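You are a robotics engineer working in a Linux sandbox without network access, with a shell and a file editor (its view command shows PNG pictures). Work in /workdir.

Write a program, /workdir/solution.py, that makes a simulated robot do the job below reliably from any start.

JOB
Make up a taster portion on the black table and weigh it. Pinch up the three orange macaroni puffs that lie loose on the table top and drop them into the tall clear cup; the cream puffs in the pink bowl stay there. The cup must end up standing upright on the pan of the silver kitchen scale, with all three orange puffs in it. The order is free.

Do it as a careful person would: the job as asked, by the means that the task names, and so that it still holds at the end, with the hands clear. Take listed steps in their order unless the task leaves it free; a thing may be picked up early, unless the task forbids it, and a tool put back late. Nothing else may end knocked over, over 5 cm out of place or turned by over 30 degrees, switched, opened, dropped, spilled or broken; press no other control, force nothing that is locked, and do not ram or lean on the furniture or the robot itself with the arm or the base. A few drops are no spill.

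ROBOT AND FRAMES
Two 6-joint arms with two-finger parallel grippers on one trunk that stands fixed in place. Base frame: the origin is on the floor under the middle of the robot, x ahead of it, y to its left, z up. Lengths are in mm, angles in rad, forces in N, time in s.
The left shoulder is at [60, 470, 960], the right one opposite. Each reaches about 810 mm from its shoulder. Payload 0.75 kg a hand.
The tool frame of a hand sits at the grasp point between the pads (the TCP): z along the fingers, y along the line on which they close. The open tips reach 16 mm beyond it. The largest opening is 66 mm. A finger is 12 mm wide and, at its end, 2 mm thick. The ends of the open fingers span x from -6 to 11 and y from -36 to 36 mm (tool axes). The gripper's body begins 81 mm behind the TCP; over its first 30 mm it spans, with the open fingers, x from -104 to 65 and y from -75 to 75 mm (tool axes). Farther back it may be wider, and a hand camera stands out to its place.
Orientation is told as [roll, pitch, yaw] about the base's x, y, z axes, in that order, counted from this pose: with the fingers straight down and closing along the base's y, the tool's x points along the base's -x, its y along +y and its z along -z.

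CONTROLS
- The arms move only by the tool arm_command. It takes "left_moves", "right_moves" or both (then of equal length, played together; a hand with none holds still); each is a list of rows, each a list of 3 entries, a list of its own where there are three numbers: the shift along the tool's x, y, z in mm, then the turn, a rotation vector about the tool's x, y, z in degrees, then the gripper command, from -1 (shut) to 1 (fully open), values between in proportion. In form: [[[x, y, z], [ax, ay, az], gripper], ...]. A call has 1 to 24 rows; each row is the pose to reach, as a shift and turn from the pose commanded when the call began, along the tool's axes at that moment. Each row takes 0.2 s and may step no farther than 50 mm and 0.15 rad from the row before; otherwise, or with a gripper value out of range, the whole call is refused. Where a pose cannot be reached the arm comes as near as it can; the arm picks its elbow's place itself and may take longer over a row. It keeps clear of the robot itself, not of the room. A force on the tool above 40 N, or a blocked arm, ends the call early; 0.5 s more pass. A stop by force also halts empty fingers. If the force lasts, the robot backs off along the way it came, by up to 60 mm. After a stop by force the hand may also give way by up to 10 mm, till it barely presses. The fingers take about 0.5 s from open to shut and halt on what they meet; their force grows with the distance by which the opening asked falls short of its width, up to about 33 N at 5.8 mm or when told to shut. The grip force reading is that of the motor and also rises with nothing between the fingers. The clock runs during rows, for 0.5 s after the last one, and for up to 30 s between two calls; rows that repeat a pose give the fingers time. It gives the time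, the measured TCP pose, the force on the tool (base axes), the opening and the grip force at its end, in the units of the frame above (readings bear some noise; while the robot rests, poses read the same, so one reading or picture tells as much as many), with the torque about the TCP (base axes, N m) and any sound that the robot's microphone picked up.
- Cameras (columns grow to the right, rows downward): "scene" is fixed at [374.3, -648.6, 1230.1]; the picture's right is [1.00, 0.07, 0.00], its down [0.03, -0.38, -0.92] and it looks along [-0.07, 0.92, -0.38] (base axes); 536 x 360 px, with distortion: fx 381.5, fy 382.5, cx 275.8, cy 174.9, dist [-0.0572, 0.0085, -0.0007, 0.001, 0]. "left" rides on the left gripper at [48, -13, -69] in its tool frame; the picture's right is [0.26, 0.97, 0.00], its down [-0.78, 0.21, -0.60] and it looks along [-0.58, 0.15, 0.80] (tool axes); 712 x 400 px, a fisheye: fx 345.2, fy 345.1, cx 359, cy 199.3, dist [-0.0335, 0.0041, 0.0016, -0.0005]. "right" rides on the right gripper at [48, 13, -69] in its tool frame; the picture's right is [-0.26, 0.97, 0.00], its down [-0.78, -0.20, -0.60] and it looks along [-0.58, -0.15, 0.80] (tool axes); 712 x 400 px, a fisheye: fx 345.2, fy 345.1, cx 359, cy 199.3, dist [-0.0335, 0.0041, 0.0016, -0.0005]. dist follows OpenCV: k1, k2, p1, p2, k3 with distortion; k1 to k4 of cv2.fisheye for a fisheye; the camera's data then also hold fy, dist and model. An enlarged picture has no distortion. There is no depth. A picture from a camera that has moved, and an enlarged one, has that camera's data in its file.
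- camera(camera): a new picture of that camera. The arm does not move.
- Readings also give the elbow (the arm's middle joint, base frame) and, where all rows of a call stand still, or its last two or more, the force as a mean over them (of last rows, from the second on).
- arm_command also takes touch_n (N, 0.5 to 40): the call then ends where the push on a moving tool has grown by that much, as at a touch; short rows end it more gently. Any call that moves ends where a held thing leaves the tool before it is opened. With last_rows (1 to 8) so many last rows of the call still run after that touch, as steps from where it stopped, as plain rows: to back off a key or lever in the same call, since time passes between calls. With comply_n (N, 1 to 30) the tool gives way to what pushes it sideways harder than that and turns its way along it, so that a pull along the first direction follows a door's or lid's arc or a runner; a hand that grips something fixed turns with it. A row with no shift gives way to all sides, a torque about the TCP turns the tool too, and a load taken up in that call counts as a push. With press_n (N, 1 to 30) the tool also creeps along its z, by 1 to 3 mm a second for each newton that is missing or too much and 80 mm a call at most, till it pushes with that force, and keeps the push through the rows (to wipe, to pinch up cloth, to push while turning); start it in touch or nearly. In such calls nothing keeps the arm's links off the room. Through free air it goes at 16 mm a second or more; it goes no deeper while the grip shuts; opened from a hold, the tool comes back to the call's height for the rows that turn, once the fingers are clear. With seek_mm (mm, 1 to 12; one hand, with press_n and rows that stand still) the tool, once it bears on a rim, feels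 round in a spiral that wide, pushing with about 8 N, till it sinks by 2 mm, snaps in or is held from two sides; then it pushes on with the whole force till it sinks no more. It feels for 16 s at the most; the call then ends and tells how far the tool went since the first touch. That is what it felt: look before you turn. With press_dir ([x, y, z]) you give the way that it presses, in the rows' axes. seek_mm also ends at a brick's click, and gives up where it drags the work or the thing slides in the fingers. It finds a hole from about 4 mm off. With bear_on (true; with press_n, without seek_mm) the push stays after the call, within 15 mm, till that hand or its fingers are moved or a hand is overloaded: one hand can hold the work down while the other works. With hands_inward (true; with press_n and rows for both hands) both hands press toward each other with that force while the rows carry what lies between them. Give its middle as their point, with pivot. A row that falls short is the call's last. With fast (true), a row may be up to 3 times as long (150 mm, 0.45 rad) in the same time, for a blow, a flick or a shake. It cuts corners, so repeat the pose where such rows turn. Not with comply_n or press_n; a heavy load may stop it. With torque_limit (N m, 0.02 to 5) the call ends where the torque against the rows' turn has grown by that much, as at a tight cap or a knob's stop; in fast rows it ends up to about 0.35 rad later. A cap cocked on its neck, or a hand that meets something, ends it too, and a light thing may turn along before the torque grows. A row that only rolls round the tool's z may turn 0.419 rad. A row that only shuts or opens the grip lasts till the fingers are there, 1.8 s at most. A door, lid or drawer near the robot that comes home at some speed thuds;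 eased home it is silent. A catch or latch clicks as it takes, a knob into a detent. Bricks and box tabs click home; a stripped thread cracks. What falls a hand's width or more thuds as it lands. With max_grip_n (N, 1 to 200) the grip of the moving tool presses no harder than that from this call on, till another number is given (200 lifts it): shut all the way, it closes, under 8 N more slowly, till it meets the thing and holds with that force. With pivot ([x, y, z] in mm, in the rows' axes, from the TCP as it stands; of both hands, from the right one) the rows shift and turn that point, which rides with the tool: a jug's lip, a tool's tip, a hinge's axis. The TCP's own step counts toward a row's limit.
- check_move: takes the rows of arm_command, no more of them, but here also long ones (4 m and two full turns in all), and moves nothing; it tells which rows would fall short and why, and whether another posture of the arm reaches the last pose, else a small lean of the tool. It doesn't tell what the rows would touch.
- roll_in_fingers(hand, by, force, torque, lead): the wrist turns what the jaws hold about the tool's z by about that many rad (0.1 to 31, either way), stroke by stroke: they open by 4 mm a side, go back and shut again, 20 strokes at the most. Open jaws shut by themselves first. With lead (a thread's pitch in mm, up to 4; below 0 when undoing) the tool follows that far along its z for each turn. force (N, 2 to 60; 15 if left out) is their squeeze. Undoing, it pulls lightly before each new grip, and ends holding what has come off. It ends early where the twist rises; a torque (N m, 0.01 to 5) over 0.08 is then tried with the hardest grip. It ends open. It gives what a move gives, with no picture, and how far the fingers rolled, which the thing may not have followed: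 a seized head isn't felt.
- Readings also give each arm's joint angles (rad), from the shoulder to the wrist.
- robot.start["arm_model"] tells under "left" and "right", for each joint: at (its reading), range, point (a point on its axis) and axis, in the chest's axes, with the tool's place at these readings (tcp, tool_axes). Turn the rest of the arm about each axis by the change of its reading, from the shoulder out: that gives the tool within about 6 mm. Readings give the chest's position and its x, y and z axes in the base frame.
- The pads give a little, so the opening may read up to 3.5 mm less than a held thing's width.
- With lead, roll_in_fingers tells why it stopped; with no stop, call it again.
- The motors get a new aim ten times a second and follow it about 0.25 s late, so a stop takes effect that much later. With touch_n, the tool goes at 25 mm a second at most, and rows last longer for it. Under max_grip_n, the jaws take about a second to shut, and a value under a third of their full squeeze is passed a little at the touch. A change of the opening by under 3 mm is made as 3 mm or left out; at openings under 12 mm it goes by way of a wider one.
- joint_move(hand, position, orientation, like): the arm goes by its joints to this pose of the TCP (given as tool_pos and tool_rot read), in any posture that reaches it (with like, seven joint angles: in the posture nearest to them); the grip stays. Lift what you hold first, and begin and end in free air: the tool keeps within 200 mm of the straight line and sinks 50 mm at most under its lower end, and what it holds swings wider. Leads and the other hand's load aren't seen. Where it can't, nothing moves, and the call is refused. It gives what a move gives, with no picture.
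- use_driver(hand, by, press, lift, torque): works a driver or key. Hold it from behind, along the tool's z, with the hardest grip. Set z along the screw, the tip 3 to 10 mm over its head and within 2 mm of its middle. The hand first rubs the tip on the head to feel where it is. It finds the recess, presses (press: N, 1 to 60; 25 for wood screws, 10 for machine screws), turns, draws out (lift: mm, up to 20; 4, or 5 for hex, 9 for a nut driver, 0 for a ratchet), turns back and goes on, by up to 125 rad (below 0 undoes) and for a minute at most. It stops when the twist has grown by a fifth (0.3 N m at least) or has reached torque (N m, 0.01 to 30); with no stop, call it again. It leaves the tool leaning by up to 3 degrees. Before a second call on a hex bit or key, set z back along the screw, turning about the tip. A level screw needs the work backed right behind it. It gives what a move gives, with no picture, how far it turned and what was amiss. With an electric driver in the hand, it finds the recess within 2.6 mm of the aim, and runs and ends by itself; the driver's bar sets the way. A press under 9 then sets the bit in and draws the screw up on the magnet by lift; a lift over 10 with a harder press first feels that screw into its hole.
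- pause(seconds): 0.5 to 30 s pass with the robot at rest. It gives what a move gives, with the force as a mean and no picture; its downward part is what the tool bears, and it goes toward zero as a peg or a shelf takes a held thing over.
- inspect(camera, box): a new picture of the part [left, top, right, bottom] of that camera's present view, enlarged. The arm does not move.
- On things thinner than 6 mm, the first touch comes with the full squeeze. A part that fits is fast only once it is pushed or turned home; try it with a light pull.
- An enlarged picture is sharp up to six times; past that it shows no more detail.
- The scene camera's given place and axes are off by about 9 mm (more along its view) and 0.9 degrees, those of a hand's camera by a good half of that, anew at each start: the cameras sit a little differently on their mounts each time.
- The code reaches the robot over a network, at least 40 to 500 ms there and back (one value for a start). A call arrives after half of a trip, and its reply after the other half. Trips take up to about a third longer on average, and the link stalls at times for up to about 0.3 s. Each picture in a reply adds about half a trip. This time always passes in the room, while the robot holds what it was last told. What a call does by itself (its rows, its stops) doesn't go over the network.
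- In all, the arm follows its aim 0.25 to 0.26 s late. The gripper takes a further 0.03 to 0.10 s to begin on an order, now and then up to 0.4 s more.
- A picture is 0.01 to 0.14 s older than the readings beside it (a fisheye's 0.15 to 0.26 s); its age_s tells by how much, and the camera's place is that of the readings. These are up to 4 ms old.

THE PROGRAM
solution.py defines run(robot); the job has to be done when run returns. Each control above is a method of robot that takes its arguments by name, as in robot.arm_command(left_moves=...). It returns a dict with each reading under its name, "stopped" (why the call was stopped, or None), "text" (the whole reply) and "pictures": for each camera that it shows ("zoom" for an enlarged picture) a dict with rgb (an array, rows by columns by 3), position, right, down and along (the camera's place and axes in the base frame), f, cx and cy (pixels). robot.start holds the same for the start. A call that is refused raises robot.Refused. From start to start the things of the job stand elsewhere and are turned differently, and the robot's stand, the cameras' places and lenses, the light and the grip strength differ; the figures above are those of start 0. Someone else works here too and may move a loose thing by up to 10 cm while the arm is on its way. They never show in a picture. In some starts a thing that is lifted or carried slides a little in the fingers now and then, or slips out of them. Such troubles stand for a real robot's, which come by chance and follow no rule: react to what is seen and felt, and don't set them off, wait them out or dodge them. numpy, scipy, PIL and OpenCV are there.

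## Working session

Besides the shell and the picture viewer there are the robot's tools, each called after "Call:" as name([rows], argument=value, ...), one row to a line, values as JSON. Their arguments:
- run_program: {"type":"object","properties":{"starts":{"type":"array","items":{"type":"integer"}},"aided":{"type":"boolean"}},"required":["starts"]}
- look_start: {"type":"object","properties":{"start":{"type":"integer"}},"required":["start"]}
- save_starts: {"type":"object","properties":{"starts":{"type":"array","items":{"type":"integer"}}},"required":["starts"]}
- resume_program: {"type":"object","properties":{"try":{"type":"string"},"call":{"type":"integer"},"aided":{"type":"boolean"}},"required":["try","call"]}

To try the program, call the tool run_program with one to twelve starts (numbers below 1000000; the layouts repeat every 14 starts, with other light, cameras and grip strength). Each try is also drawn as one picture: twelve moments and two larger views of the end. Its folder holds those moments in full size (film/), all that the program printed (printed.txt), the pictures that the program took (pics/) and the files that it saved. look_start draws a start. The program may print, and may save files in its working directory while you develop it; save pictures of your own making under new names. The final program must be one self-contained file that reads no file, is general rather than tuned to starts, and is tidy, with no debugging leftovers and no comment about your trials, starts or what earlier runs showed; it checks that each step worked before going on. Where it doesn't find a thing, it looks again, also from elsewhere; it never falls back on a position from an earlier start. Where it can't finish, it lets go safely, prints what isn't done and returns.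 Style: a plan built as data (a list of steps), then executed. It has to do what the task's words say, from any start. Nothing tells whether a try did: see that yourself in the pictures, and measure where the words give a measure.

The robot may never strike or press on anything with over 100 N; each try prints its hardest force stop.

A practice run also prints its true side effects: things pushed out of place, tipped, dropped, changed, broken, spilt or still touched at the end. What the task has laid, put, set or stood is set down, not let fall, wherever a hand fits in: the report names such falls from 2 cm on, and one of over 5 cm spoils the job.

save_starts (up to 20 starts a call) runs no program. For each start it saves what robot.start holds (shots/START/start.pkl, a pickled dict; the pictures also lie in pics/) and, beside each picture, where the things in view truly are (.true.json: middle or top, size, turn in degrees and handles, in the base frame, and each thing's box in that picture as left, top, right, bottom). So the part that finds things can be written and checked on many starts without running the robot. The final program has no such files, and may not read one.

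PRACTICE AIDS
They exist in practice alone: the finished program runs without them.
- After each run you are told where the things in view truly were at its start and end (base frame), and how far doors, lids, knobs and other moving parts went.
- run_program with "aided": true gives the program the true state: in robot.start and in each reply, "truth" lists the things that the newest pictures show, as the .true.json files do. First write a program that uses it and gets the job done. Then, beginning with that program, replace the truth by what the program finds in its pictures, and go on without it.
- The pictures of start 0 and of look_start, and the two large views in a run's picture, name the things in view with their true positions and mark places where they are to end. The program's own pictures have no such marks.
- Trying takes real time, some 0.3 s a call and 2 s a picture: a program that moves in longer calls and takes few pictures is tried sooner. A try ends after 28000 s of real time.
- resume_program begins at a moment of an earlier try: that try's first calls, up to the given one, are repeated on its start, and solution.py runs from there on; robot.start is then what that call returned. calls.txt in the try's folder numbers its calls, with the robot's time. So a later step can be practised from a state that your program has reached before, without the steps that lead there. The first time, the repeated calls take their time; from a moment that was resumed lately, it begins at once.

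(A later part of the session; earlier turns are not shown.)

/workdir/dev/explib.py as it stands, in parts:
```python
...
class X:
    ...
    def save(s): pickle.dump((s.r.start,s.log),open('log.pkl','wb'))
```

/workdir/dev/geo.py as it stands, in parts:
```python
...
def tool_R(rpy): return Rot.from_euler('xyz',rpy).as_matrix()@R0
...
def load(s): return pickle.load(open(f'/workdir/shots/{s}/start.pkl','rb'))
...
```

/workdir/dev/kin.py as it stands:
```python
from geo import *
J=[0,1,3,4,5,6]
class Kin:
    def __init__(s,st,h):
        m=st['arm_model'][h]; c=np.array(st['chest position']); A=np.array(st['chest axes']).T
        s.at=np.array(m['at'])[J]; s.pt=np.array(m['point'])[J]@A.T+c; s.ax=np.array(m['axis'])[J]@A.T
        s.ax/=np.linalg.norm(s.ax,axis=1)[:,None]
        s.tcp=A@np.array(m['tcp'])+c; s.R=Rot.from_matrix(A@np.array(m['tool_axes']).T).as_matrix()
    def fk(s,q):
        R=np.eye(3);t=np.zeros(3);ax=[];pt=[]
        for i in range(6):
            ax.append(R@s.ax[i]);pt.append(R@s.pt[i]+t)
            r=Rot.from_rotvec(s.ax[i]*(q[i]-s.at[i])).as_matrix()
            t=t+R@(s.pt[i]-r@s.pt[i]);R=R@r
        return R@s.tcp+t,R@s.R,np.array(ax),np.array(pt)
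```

Call:
run_program(starts=[7,22,33])

```text
start 7: the program ran to its end; ended at 237 s after 154 calls; force stops 0; side effects: none; picture: runs/005_start7/film.png
truly, at the start (base frame, mm): macaroni puff middle [412.0, -122.0, 728.0], turned 83.0 degrees; clear cup middle [546.0, 87.0, 795.0], turned 79.0 degrees; macaroni puff middle [380.0, -192.0, 728.0], turned 176.0 degrees; macaroni puff middle [387.0, -58.0, 728.0], turned -15.0 degrees; kitchen scale pan top [380.0, 98.0, 738.0], turned 0.0 degrees; kitchen scale middle [380.0, 80.0, 729.0], turned 0.0 degrees; kitchen scale tare button middle [435.0, -6.0, 739.0], slid to -0.0 (shut 0.0, open 2.0); fan rotor middle [577.0, -141.0, 825.0], turned to -0.0 degrees (shut 0.0, open 360.0); fan head middle [579.0, -143.0, 822.0], turned to 42.0 degrees (shut 0.0, open 60.0); clear tub middle [344.0, 258.0, 752.0], turned -89.0 degrees; zip bag middle [314.0, 252.0, 725.0]; zip bag middle [340.0, 258.0, 725.0]; zip bag middle [294.0, 264.0, 724.0]; zip bag middle [295.0, 268.0, 726.0]; zip bag middle [345.0, 270.0, 727.0]; zip bag middle [382.0, 273.0, 725.0]
truly, at the end (base frame, mm): macaroni puff middle [412.0, -122.0, 728.0], turned 83.0 degrees; clear cup middle [546.0, 87.0, 795.0], turned 79.0 degrees; macaroni puff middle [380.0, -192.0, 728.0], turned 176.0 degrees; macaroni puff middle [387.0, -58.0, 728.0], turned -15.0 degrees; kitchen scale pan top [380.0, 98.0, 738.0], turned 0.0 degrees; kitchen scale middle [380.0, 80.0, 729.0], turned 0.0 degrees; clear tub middle [344.0, 258.0, 752.0], turned -89.0 degrees; zip bag middle [340.0, 258.0, 725.0]; zip bag middle [314.0, 252.0, 725.0]; kitchen scale tare button middle [435.0, -6.0, 739.0], slid to -0.0 (shut 0.0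, open 2.0); zip bag middle [345.0, 270.0, 727.0]; zip bag middle [382.0, 273.0, 725.0]; zip bag middle [294.0, 264.0, 724.0]; zip bag middle [390.0, 275.0, 724.0]; zip bag middle [295.0, 268.0, 726.0]; macaroni puff middle [353.0, 387.0, 731.0], turned -45.0 degrees
truly, parts that move: kitchen scale tare button slides from 0 (shut) to 2 (open) mm: -0 at the start, -0 to -0 on the way, -0 at the end; fan rotor turns from 0 (shut) to 360 (open) degrees: -0 at the start, -0 to -0 on the way, -0 at the end; fan head turns from 0 (shut) to 60 (open) degrees: 42 at the start, 42 to 42 on the way, 42 at the end; box front flap turns from 0 (shut) to 170 (open) degrees: -0 at the start, -0 to -0 on the way, -0 at the end
clock: 1.9
left_tool_pos: [302.0, 398.2, 1075.1]
left_tool_rot: [-0.002, 0.024, -0.349]
left_ft_force: [11.1, -3.8, 7.9]
left_ft_torque: [0.03, 0.33, 0.06]
left_grip_width: 66.0
left_gripper_force: 0.1
left_joint angles: [0.288, -0.335, 0.0, 1.868, 0.0, 1.635, -0.063]
left_elbow: [19.1, 482.2, 1263.1]
right_tool_pos: [305.9, -178.7, 1110.8]
right_tool_rot: [-0.009, 0.007, 0.002]
right_ft_force: [-0.9, -1.0, -1.5]
right_ft_torque: [-0.02, -0.05, -0.01]
right_grip_width: 66.0
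right_gripper_force: 0.1
right_joint angles: [0.869, 0.099, 0.0, 1.276, 0.0, 1.777, 0.867]
right_elbow: [118.1, -401.9, 1253.1]
chest position: [0.0, -0.0, 960.1]
chest axes: [[1.0, 0.0001, 0.0], [-0.0001, 1.0, 0.0], [0.0, 0.0, 1.0]]

start 22: the program ran to its end; ended at 207 s after 154 calls; force stops 0; side effects: none; picture: runs/005_start22/film.png
truly, at the start (base frame, mm): macaroni puff middle [326.0, -129.0, 728.0], turned 140.0 degrees; clear cup middle [637.0, 70.0, 795.0], turned 12.0 degrees; macaroni puff middle [283.0, -22.0, 728.0], turned -70.0 degrees; macaroni puff middle [444.0, -40.0, 728.0], turned -83.0 degrees; kitchen scale pan top [380.0, 148.0, 738.0], turned 0.0 degrees; kitchen scale middle [380.0, 130.0, 729.0], turned 0.0 degrees; fan rotor middle [577.0, -91.0, 825.0], turned to -0.0 degrees (shut 0.0, open 360.0); kitchen scale tare button middle [435.0, 44.0, 739.0], slid to -0.0 (shut 0.0, open 2.0); fan head middle [579.0, -93.0, 822.0], turned to 42.0 degrees (shut 0.0, open 60.0); clear tub middle [344.0, 308.0, 752.0], turned -89.0 degrees; zip bag middle [340.0, 308.0, 725.0]; zip bag middle [314.0, 302.0, 725.0]; zip bag middle [294.0, 314.0, 724.0]; zip bag middle [295.0, 318.0, 726.0]; zip bag middle [345.0, 320.0, 727.0]; zip bag middle [382.0, 323.0, 725.0]
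truly, at the end (base frame, mm): macaroni puff middle [326.0, -129.0, 728.0], turned 140.0 degrees; clear cup middle [637.0, 70.0, 795.0], turned 12.0 degrees; macaroni puff middle [283.0, -22.0, 728.0], turned -70.0 degrees; macaroni puff middle [444.0, -40.0, 728.0], turned -83.0 degrees; kitchen scale pan top [380.0, 148.0, 738.0], turned 0.0 degrees; kitchen scale middle [380.0, 130.0, 729.0], turned 0.0 degrees; kitchen scale tare button middle [435.0, 44.0, 739.0], slid to -0.0 (shut 0.0, open 2.0); clear tub middle [344.0, 308.0, 752.0], turned -89.0 degrees; zip bag middle [340.0, 308.0, 725.0]; zip bag middle [314.0, 302.0, 725.0]; zip bag middle [345.0, 320.0, 727.0]; zip bag middle [382.0, 323.0, 725.0]; zip bag middle [294.0, 314.0, 724.0]; zip bag middle [390.0, 325.0, 724.0]; zip bag middle [295.0, 318.0, 726.0]; fan rotor middle [577.0, -91.0, 825.0], turned to -0.0 degrees (shut 0.0, open 360.0)
truly, parts that move: fan rotor turns from 0 (shut) to 360 (open) degrees: -0 at the start, -0 to -0 on the way, -0 at the end; kitchen scale tare button slides from 0 (shut) to 2 (open) mm: -0 at the start, -0 to -0 on the way, -0 at the end; fan head turns from 0 (shut) to 60 (open) degrees: 42 at the start, 42 to 42 on the way, 42 at the end; box front flap turns from 0 (shut) to 170 (open) degrees: -0 at the start, -0 to -0 on the way, -0 at the end; fan switch slides from 0 (shut) to 14 (open) mm: 0 at the start, 0 to 0 on the way, 0 at the end
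clock: 1.5
left_tool_pos: [302.8, 398.1, 1075.0]
left_tool_rot: [-0.002, 0.025, -0.346]
left_ft_force: [12.2, -4.1, 7.0]
left_ft_torque: [0.19, 0.42, 0.03]
left_grip_width: 66.0
left_gripper_force: 0.0
left_joint angles: [0.288, -0.332, 0.0, 1.864, 0.0, 1.637, -0.059]
left_elbow: [20.0, 481.9, 1263.0]
right_tool_pos: [325.6, -138.4, 1056.0]
right_tool_rot: [-0.009, 0.007, 0.002]
right_ft_force: [-5.3, -6.6, -6.1]
right_ft_torque: [0.35, -0.27, -0.01]
right_grip_width: 66.0
right_gripper_force: 0.0
right_joint angles: [0.895, 0.234, 0.0, 1.276, 0.002, 1.642, 0.894]
right_elbow: [140.0, -370.0, 1238.1]
chest position: [-0.4, 0.0, 960.0]
chest axes: [[1.0, 0.0001, 0.0], [-0.0001, 1.0, 0.0], [0.0, 0.0, 1.0]]

start 33: the program ran to its end; ended at 237 s after 154 calls; force stops 0; side effects: none; picture: runs/005_start33/film.png
truly, at the start (base frame, mm): macaroni puff middle [456.0, -38.0, 728.0], turned -139.0 degrees; clear cup middle [573.0, 118.0, 795.0], turned 132.0 degrees; macaroni puff middle [365.0, -16.0, 728.0], turned -7.0 degrees; macaroni puff middle [407.0, -108.0, 728.0], turned -87.0 degrees; kitchen scale pan top [380.0, 148.0, 738.0], turned 0.0 degrees; kitchen scale middle [380.0, 130.0, 729.0], turned 0.0 degrees; clear tub middle [344.0, 308.0, 752.0], turned -89.0 degrees; zip bag middle [314.0, 302.0, 725.0]; zip bag middle [340.0, 308.0, 725.0]; fan rotor middle [577.0, -91.0, 825.0], turned to -0.0 degrees (shut 0.0, open 360.0); zip bag middle [295.0, 318.0, 726.0]; zip bag middle [294.0, 314.0, 724.0]; fan head middle [579.0, -93.0, 822.0], turned to 42.0 degrees (shut 0.0, open 60.0); zip bag middle [345.0, 320.0, 727.0]; kitchen scale tare button middle [435.0, 44.0, 739.0], slid to -0.0 (shut 0.0, open 2.0); zip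 bag middle [382.0, 323.0, 725.0]
truly, at the end (base frame, mm): macaroni puff middle [456.0, -38.0, 728.0], turned -139.0 degrees; clear cup middle [573.0, 118.0, 795.0], turned 132.0 degrees; macaroni puff middle [365.0, -16.0, 728.0], turned -7.0 degrees; macaroni puff middle [407.0, -108.0, 728.0], turned -87.0 degrees; kitchen scale pan top [380.0, 148.0, 738.0], turned 0.0 degrees; kitchen scale middle [380.0, 130.0, 729.0], turned 0.0 degrees; kitchen scale tare button middle [435.0, 44.0, 739.0], slid to -0.0 (shut 0.0, open 2.0); clear tub middle [344.0, 308.0, 752.0], turned -89.0 degrees; zip bag middle [340.0, 308.0, 725.0]; zip bag middle [314.0, 302.0, 725.0]; zip bag middle [345.0, 320.0, 727.0]; zip bag middle [382.0, 323.0, 725.0]; zip bag middle [294.0, 314.0, 724.0]; zip bag middle [390.0, 325.0, 724.0]; zip bag middle [295.0, 318.0, 726.0]; fan rotor middle [577.0, -91.0, 825.0], turned to -0.0 degrees (shut 0.0, open 360.0)
truly, parts that move: fan rotor turns from 0 (shut) to 360 (open) degrees: -0 at the start, -0 to -0 on the way, -0 at the end; fan head turns from 0 (shut) to 60 (open) degrees: 42 at the start, 42 to 42 on the way, 42 at the end; kitchen scale tare button slides from 0 (shut) to 2 (open) mm: -0 at the start, -0 to -0 on the way, -0 at the end; box front flap turns from 0 (shut) to 170 (open) degrees: -0 at the start, -0 to -0 on the way, -0 at the end
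clock: 1.6
left_tool_pos: [301.9, 397.6, 1075.2]
left_tool_rot: [0.002, 0.026, -0.346]
left_ft_force: [11.6, -4.0, 7.6]
left_ft_torque: [0.15, 0.42, 0.04]
left_grip_width: 65.9
left_gripper_force: 0.0
left_joint angles: [0.293, -0.333, 0.0, 1.866, -0.003, 1.635, -0.052]
left_elbow: [20.0, 481.9, 1263.0]
right_tool_pos: [278.3, -82.8, 1087.7]
right_tool_rot: [-0.009, 0.005, -0.002]
right_ft_force: [5.8, 8.1, 6.8]
right_ft_torque: [-0.22, 0.17, 0.05]
right_grip_width: 65.9
right_gripper_force: 0.1
right_joint angles: [1.058, 0.328, 0.0, 1.031, 0.0, 1.792, 1.058]
right_elbow: [135.1, -337.2, 1225.0]
chest position: [0.1, -0.0, 960.1]
chest axes: [[1.0, 0.0, 0.0], [0.0, 1.0, 0.0], [0.0, 0.0, 1.0]]
```

```bash
cd /workdir/dev; cat >> kin.py <<'E'
    def jac(s,q):
        p,R,ax,pt=s.fk(q); return np.vstack([np.cross(ax,p-pt).T,ax.T])
    def ik(s,p,R,q):
        q=np.array(q,float)
        for _ in range(20):
            p1,R1,ax,pt=s.fk(q); e=np.r_[p-p1,Rot.from_matrix(R@R1.T).as_rotvec()]
            if np.abs(e[:3]).max()<1e-3 and np.abs(e[3:]).max()<1e-5: break
            q+=np.linalg.solve(np.vstack([np.cross(ax,p1-pt).T,ax.T]),e)
        return q
E
cat > fr.py <<'E'
from kin import *
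import sys
from PIL import Image,ImageDraw
np.set_printoptions(precision=1,suppress=True,linewidth=220)
im=Image.new('RGB',(1800,1200),'white');dr=ImageDraw.Draw(im)
for n,s in enumerate([7,22,33]):
    st,log=pickle.load(open(f'../runs/005_start{s}/log.pkl','rb'))
    prev={};rows=[]
    for h,tag,p,R,r in log:
        K=Kin(st,h); q=np.array(r[h+'_joint angles'])[J]
        qm=K.ik(np.array(r[h+'_tool_pos']),tool_R(r[h+'_tool_rot']),q); qc=K.ik(p,R,q)
        Jm=K.jac(q); tau=Jm[:3].T@np.array(r[h+'_ft_force'])/1000+Jm[3:].T@np.array(r[h+'_ft_torque'])
        dq=qm-prev.get(h,qm); prev[h]=qm
        rows.append((h,tag,(qc-qm)*1000,dq*1000,tau))
        if s==7 and h=='right' and len(rows)<42: print(tag,(qc-qm)*1000,dq*1000,tau,np.array(r[h+'_tool_pos'])-p)
    for j in range(6):
        cx,cy=150+300*j,100+400*n
        dr.line([cx-140,cy,cx+140,cy],'gray');dr.line([cx,cy-90,cx,cy+90],'gray');dr.line([cx-140,cy+200,cx+140,cy+200],'gray');dr.line([cx,cy+110,cx,cy+290],'gray')
        for h,tag,e,dq,tau in rows:
            col='red' if h=='right' else 'blue'
            x=cx+np.arcsinh(dq[j]/2)*25;y=cy-e[j]*4;dr.ellipse([x-1.5,y-1.5,x+1.5,y+1.5],col)
            x=cx+e[j]*6;y=cy+200-tau[j]*(18 if j<3 else 150);dr.ellipse([x-1.5,y-1.5,x+1.5,y+1.5],col)
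im.save('/tmp/a.png')
E
python3 fr.py
```

```text
jm [ 2.4 -3.9  2.8 -4.8 -7.4 -1.2] [0. 0. 0. 0. 0. 0.] [-0.3 -2.5 -2.7 -0.4 -0.5  0. ] [ 0.2 -1.1 -1.4]
mv [  2.3  -2.    3.7 -12.8  -7.9  12.9] [  31.9  170.2   98.  -229.9 -331.8  331.2] [ 0.1 -2.  -2.1 -0.2 -0.4  0. ] [ 0.4 -1.  -0.6]
pause [ 3.2 -4.6  1.9 -7.3 -1.  12.2] [-0.9  2.6  1.9 -5.5 -6.9  0.7] [-0.2 -2.7 -2.3 -0.3 -0.3  0. ] [ 0.7 -0.8 -1.8]
mv [ -0.5 -12.  -16.3  -4.5   9.3  -1.1] [ -73.2    0.4 -131.1  239.1  320.  -392. ] [-0.3  1.9  4.2  0.4  1.7 -0. ] [ -4.   -3.4 -10.1]
mv [ -0.2 -35.7  -0.5  -7.8  -4.7   6.7] [  75.3  -24.   122.6 -159.2 -161.9  257.5] [ 0.4  1.2 -3.  -0.4 -1.7 -0.1] [ -2.8  -3.7 -16.3]
mv [ -3.2 -37.2   1.4   5.1   2.8 -12. ] [ -22.7  -42.8   17.4   71.3    7.9 -122.4] [ 1.4  1.1 -3.3 -0.1 -2.6 -0.1] [ -1.8  -0.9 -15.2]
mv [ -5.5  -0.7 -13.7  -0.3  -8.5  -9.1] [-19.   52.2 -87.6 -86.5  -3.1 -45.3] [-0.7  0.2  3.7  0.5  2.2  0.1] [-4.9 -4.  -5.1]
pause [-5.2 -3.4 -9.   1.9 -9.2 -7.5] [-0.3  2.7 -4.6 -2.2  0.6 -1.6] [-0.7  0.4  3.9  0.4  2.2  0.1] [-3.8 -3.1 -4.8]
mv [ -5.2 -34.4   2.2  12.3  -5.4 -14.1] [ -75.2 -121.9  179.   253.9 -117.9 -197.9] [ 0.6  0.4 -3.8 -0.2 -2.  -0.1] [ -2.2  -1.6 -13.9]
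mv [  2.3   1.5 -17.4  -2.3  10.    2.7] [ 105.8   56.5  -92.3 -156.9  138.1  249.8] [-0.9  0.4  4.1  0.4  2.   0.1] [-2.3 -3.9 -4.3]
mv [ -4.6 -24.3  -1.7   7.3  -6.6 -10.6] [-30.2   1.9  -3.5   5.2 -17.6 -15.5] [ 0.8  0.  -2.9 -0.2 -1.5 -0. ] [ -2.5  -2.3 -11.1]
mv [  0.9 -36.2   4.   -6.6 -13.1   1.3] [  86.1   -9.5   45.6 -139.5  -82.8  173.1] [ 0.8  0.6 -3.8 -0.3 -2.   0. ] [ -1.   -3.9 -15.5]
pause [ -1.8 -32.9  -1.1  -5.7  -4.3  -0.5] [ 2.6 -3.3  5.1 -0.8 -8.8  1.7] [ 0.7  0.6 -3.8 -0.3 -1.9  0. ] [ -2.6  -2.9 -15.2]
mv [ -4.2 -34.3   4.6   5.1  -2.6  -7.4] [-133.3  -96.5   40.8  346.4   64.8 -316.4] [ 0.6  0.7 -3.7 -0.1 -2.5 -0. ] [ -1.4  -0.1 -12.6]
mv [  3.2  -0.4 -13.   -0.9   3.9  -0.6] [  35.2   74.1  -53.6 -173.7    7.4  158.9] [-1.   0.4  3.8  0.2  1.9  0. ] [-1.5 -4.  -4. ]
mv [ -0.6  -2.4 -11.6   2.4  -2.7  -4.9] [  40.5    8.2   -3.2 -100.2  -22.5  102.6] [-0.1  0.3  2.9  0.2  1.7 -0.1] [-2.3 -4.1 -4.7]
mv [ -4.4  -1.7 -16.8   5.5   4.6 -10.7] [ -74.7   80.4 -152.5  143.5  161.  -342.2] [-0.5  0.9  4.4  0.3  2.2  0. ] [-4.  -3.  -5.5]
pause [ -3.7  -3.6 -11.1   0.5   0.5  -7.2] [-0.7  1.9 -5.7  5.   4.1 -3.5] [-0.3  0.7  4.6  0.4  2.3  0. ] [-3.6 -2.2 -5. ]
mv [  5.9  -5.5 -11.7  -4.5   0.4   9.1] [  40.3   59.3 -108.2    4.5   77.3  196.8] [-0.9  0.6  4.3  0.1  2.4 -0.1] [-0.8 -5.  -6.3]
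mv [ -0.9 -33.9  -0.   -5.2  -2.7   4.5] [   2.   -92.8  213.3 -112.  -166.7   64.6] [ 0.9  0.7 -3.9 -0.2 -2.2  0. ] [ -2.5  -2.4 -15. ]
mv [  3.4 -14.7   2.5  -5.7  -6.1   8.3] [ 11.    1.1   3.7 -34.9  -8.4  31.6] [ 0.  -1.4 -2.3 -0.3 -0.7  0.1] [ 0.1 -2.3 -6.1]
z [  0.4 -36.1  -9.6  -0.   -3.   -0.7] [  1.7 -24.5 -10.6  76.5  25.9 -62.4] [-0.   3.5  2.7  0.3  0.2 -0. ] [ -3.2  -5.6 -18.8]
z [  0.5 -16.6   0.6  -4.6  -7.1   6.5] [ -0.2  -1.1   2.7 -11.3 -24.3  13.1] [ 0.8 -1.5 -3.6 -0.2 -1.4  0. ] [-1.2 -2.2 -7.6]
z [  0.3  -0.8   2.1  -5.1 -10.3   6.4] [  0.3   3.4  10.3 -16.9 -24.9  21.8] [-0.2 -2.3 -2.3 -0.3 -0.3  0.1] [-0.5 -1.3 -0.4]
z [ 0.4 -1.1  1.  -5.2 -8.3  8.1] [-0.1  4.3  3.3 -3.6 -7.6  2.9] [ 0.2 -2.8 -2.8 -0.3 -0.5  0. ] [-0.6 -1.3 -0.8]
z [ 0.8 -2.6  1.9 -7.1 -9.4  8. ] [-0.4  5.5  1.3 -1.8 -4.4  4.6] [ 0.2 -2.7 -2.3 -0.2 -0.3  0. ] [-0.6 -1.4 -1.3]
z [  0.2  -3.5   3.2  -5.1 -10.2   4.2] [ 0.6  4.8  0.8 -5.8 -4.7  8.5] [-0.2 -2.6 -2.4 -0.3 -0.3  0. ] [-0.4 -1.1 -1.2]
z [  0.2  -5.2   5.1  -5.3 -10.3   4.5] [-0.1  5.8  0.2 -3.6 -5.4  4.4] [-0.1 -2.  -2.1 -0.2 -0.3  0. ] [-0.1 -0.7 -1.4]
z [-0.3 -3.3  4.  -5.4 -9.5  7. ] [ 0.6  2.2  3.2 -3.9 -6.2  2.3] [ 0.2 -3.  -2.7 -0.2 -0.4  0.1] [-0.4 -0.6 -0.9]
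z [  0.1  -4.3   6.   -6.4 -10.3   8.5] [-0.5  5.1 -0.  -3.  -4.7  3.4] [ 0.2 -2.9 -2.7 -0.2 -0.5  0. ] [ 0.  -0.3 -0.8]
z [ 0.3 -8.2  3.7 -2.4 -4.7  3.7] [-0.1 -0.2  0.3 -0.  -0.2 -0.1] [-0.2 -1.3 -0.8 -0.2 -0.1 -0. ] [ 0.  -0.4 -2.8]
z [  0.6 -11.7   0.2  -2.1  -4.    1.1] [-0.3 -0.7  1.5  3.6  4.8 -2.2] [-0.6 -0.3  0.3 -0.1  0.1 -0. ] [-0.7 -1.7 -5.3]
z [ -0.  -19.8  -3.3  -0.7  -2.8  -2.5] [ 0.6  0.1 -0.8  6.3  9.9 -5.7] [-0.2  1.3  1.7  0.1  0.4 -0.1] [-1.8 -3.  -9.8]
z [ -0.5 -28.1  -6.3  -0.5  -2.9  -4. ] [ 0.4  0.4 -1.4  7.2 11.2 -7.7] [-0.5  2.3  1.3  0.1 -0.1 -0. ] [ -2.9  -4.4 -14.3]
z [  0.3 -35.  -10.9   0.6   0.2  -3.2] [-0.8 -0.9  0.   6.1  8.1 -9.6] [-0.4  3.6  2.5  0.2  0.2 -0.1] [ -3.6  -5.9 -18.5]
z [  0.3 -40.1  -9.    1.2   0.6  -3.5] [ 0.  -2.6 -6.6  6.3 10.8 -8.3] [ 0.2  3.9  2.9  0.4  0.2 -0. ] [ -3.3  -5.5 -20.1]
z [  0.1 -38.  -11.4   2.6  -0.3  -5.8] [ 0.2 -9.6 -2.6  5.2 12.3 -6.1] [-0.3  3.7  2.5  0.2  0.1 -0.1] [ -3.5  -6.1 -19.9]
z [  0.4 -40.4  -6.7  -0.6  -0.7  -2.4] [-0.3 -1.2 -7.3  6.4  6.  -7.5] [ 0.   3.8  2.6  0.3  0.1 -0. ] [ -2.9  -4.8 -19.7]
jm [  1.1  -6.2 -14.8   5.3  -7.   -7.8] [  91.3  304.6 -795.1  355.7  -89.  -856.5] [-0.7  1.2  5.  -0.1  3.3 -0. ] [ -0.2  -3.4 -11.7]
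mv [  2.9  -3.2   0.4  -1.6 -15.    2.3] [  38.3   32.8  169.3  -58.  -239.7  137.9] [-0.1 -3.6 -3.  -0.  -1.   0. ] [ 1.1 -2.6 -4.2]
```

View /tmp/a.png

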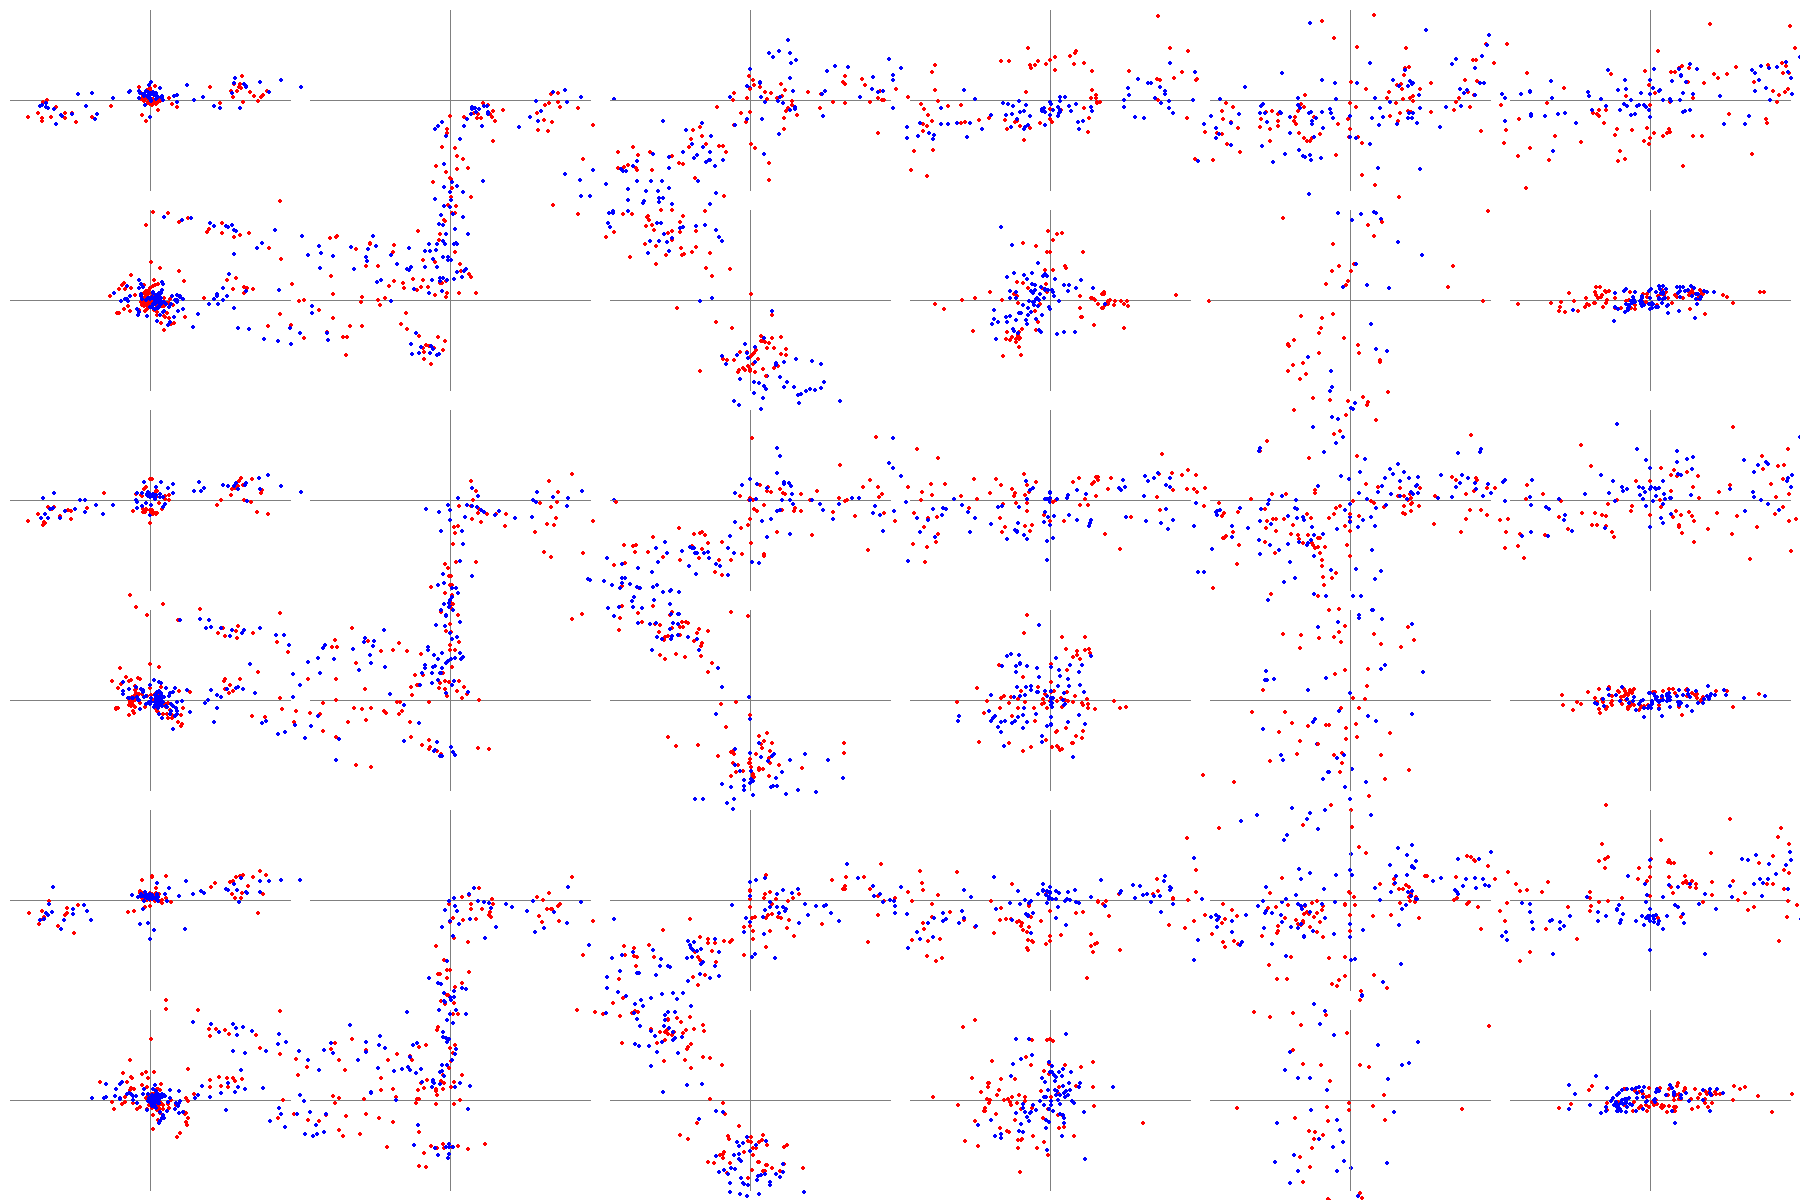

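```bash
cd /workdir/dev; cat > fr2.py <<'E'
from kin import *
np.set_printoptions(precision=1,suppress=True,linewidth=220)
A=[]
for n,s in enumerate([7,22,33]):
    st,log=pickle.load(open(f'../runs/005_start{s}/log.pkl','rb'))
    prev={};blk=-1;last=None
    for h,tag,p,R,r in log:
        K=Kin(st,h); q=np.array(r[h+'_joint angles'])[J]
        qm=K.ik(np.array(r[h+'_tool_pos']),tool_R(r[h+'_tool_rot']),q); qc=K.ik(p,R,q)
        dq=qm-prev.get(h,qm); prev[h]=qm
        if tag=='jm': blk+=1;continue
        if tag=='pause': continue
        tcp,_,ax,pt=K.fk(qm)
        com=pt[4]*0.6+0.4*tcp
        lev=[np.cross(com-pt[i],[0,0,-1])@ax[i] for i in range(6)]
        A.append(np.r_[s,blk,tag=='z',(qc-qm)*1000,dq*1000,lev])
A=np.array(A)
for j in range(6):
    print('joint',j)
    for b in np.unique(A[:,1]):
        o=f' blk {b:.0f} lev {A[A[:,1]==b,15+j].mean():.0f} '
        for sg in(1,-1):
            for lo,hi in((3,25),(25,1000)):
                o+=' |'
                for s in(7,22,33):
                    m=(A[:,1]==b)&(A[:,0]==s)&(A[:,9+j]*sg>lo)&(A[:,9+j]*sg<=hi)
                    o+=f' {A[m,3+j].mean():5.1f}~{A[m,3+j].std():3.1f}' if m.any() else ' '*10
        print(o)
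E
python3 fr2.py
```

```text
joint 0
 blk 1 lev 0  |   3.4~0.0  -1.3~0.0   3.2~0.0 |   2.0~2.1   1.4~3.1   3.3~3.7 |  -4.3~1.2  -3.8~1.1  -8.3~0.0 |  -3.8~1.7  -5.3~0.8  -3.4~0.9
 blk 2 lev 0  |  -0.7~0.0  -0.0~0.0   4.4~0.1 |   2.4~1.2   2.4~2.2   3.9~1.8 |  -2.9~1.4  -0.0~1.9  -1.3~0.0 |  -2.5~1.4  -2.4~0.7  -3.9~2.2
 blk 4 lev 0  |  -1.0~0.9   3.9~0.4   2.3~0.5 |   3.6~1.4   3.8~2.2   4.3~1.0 |  -2.2~2.8  -1.5~1.5  -3.1~1.9 |  -2.2~1.9  -2.0~2.7  -2.7~3.1
 blk 5 lev 0  |   0.9~2.1   2.6~0.4   0.4~4.6 |   2.4~2.6   3.3~0.6   1.3~1.1 |  -0.8~1.9  -1.6~1.1  -2.8~0.5 |  -2.9~0.9  -2.9~0.9  -4.0~2.3
joint 1
 blk 1 lev 397  |  -2.9~1.5  -4.5~1.3  -2.1~1.6 |  -1.5~2.1   0.8~4.3  -0.5~3.5 | -36.5~0.9 -37.2~0.9 -38.8~1.2 | -34.9~1.3 -35.1~1.7 -37.0~1.8
 blk 2 lev 568  |                               |  -3.8~3.4  -7.8~4.7  -2.1~2.2 | -47.9~1.9 -52.3~1.2 -49.7~2.9 | -49.5~0.8 -52.4~2.0 -51.3~1.5
 blk 4 lev 498  |  -9.5~6.4  -4.6~0.0  -1.8~0.7 |  -0.8~1.5  -0.2~2.6  -5.2~3.3 | -45.9~1.0 -42.7~4.2 -41.6~8.2 | -41.1~0.9 -43.4~0.0 -42.4~0.0
 blk 5 lev 405  |  -3.2~0.2  -2.6~0.1  -1.0~0.7 |  -0.3~3.1  -0.1~0.9  -1.4~3.3 | -36.6~1.8 -34.8~1.6 -35.9~1.0 | -38.0~1.1 -36.8~2.0 -35.1~2.5
joint 2
 blk 1 lev 265  |   2.2~1.0  -1.0~4.2   0.5~0.8 |   2.3~2.0  -1.5~5.2  -0.5~4.6 |  -7.7~3.4 -10.5~2.7  -9.9~3.5 | -14.8~2.1 -14.1~3.8 -13.5~1.8
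 blk 2 lev 343  |  -3.2~2.1  -0.6~2.0  -6.3~1.6 |   0.6~4.1   2.6~6.4   3.2~3.7 | -14.4~1.7 -11.3~3.2 -13.9~3.6 | -21.0~7.1 -14.9~8.5 -18.9~7.3
 blk 4 lev 321  |   9.5~4.5   3.9~3.4   1.0~1.7 |   3.5~3.6   0.2~6.8   1.1~4.3 | -11.8~5.4 -13.3~1.6 -13.4~1.6 | -19.3~7.7 -19.3~5.0 -17.3~2.7
 blk 5 lev 289  |   0.5~3.5  -2.0~3.0  -2.7~1.4 |   6.2~2.7   1.5~5.9  -0.2~2.8 | -14.8~1.2 -15.8~3.8 -16.0~2.8 | -18.6~4.3 -16.8~3.7 -17.0~3.7
joint 3
 blk 1 lev 16  |   0.4~3.1   4.2~1.8  -0.7~1.6 |   3.9~5.2   4.5~3.5   4.2~5.3 |  -5.3~0.5   2.7~1.6  -4.3~2.5 |  -4.3~4.3  -3.4~4.6  -4.7~7.0
 blk 2 lev 3  |   8.3~0.9  -2.9~4.0 -11.2~1.4 |  10.6~14.3   3.6~4.7   2.6~14.5 |   9.7~0.0  -1.5~4.7  -5.7~0.8 |  -5.2~8.4  -1.7~8.9  -4.6~6.8
 blk 4 lev 4  |   0.4~2.0   2.9~0.3   3.3~1.6 |   0.3~2.5   2.2~4.9   2.5~1.8 |  -2.6~3.3  -5.3~2.6  -1.1~3.3 |  -5.0~4.2  -4.6~3.0  -4.7~4.2
 blk 5 lev 9  |  -2.1~2.3  -3.3~4.2   0.5~1.5 |   2.1~4.4  -0.1~4.6   2.3~3.6 |  -4.1~2.0  -7.5~1.7  -1.5~0.8 |  -7.9~1.3  -5.5~5.2  -6.4~2.9
joint 4
 blk 1 lev 17  |  -0.3~2.5   0.7~1.9   0.7~3.1 |   3.1~5.2   3.6~1.7   3.8~4.2 |  -8.3~2.2  -7.2~4.9  -5.1~2.9 |  -6.8~3.6  -5.8~3.3  -3.4~1.6
 blk 2 lev 59  |   4.8~2.9  -1.0~1.6   1.9~2.2 |   4.3~5.0   0.6~7.4   5.6~5.2 |  -3.8~1.3  -9.4~2.8  -3.6~1.8 |  -6.6~4.3  -7.9~6.9  -8.7~4.1
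 blk 4 lev 30  |  -4.6~1.1   1.8~1.4   1.3~0.8 |   4.5~6.4   5.4~4.2   4.6~2.6 | -13.3~2.3  -9.5~2.4  -8.4~3.0 |  -4.4~4.6  -4.7~5.1  -4.7~3.1
 blk 5 lev 28  |   3.1~2.2   4.8~2.3   7.4~3.5 |   5.5~5.6   4.9~3.5   6.1~3.4 |  -3.9~3.8  -3.6~3.3  -2.3~2.3 |  -6.0~4.1  -8.6~5.5  -4.8~3.3
joint 5
 blk 1 lev -0  |   6.4~1.6  -4.9~1.8   4.3~3.6 |   4.5~5.1  -0.2~6.4   2.4~7.1 |  -4.6~2.7  -5.7~2.2  -0.5~1.6 |  -7.9~4.8  -7.1~3.8  -5.2~6.1
 blk 2 lev -0  |  -2.3~11.6   1.1~5.1   6.8~6.1 |   3.4~9.1   2.1~10.5   6.0~7.0 | -12.2~2.6   0.9~4.7   7.2~7.7 |  -8.8~14.4  -5.0~5.3  -3.3~14.2
 blk 4 lev -0  |   0.5~5.6   2.8~0.0  -3.8~1.4 |   3.5~4.4   6.3~4.0   6.8~3.3 |  -0.2~2.3  -3.6~3.4  -2.2~0.8 |  -0.5~2.4  -2.9~4.8  -5.1~2.9
 blk 5 lev 0  |   3.0~3.6   9.6~1.4   1.3~1.9 |   4.8~5.2   4.1~5.6   5.4~5.9 |   0.2~3.9   1.3~4.8  -3.4~2.2 |  -2.6~5.1  -1.0~4.4  -7.1~3.3
```

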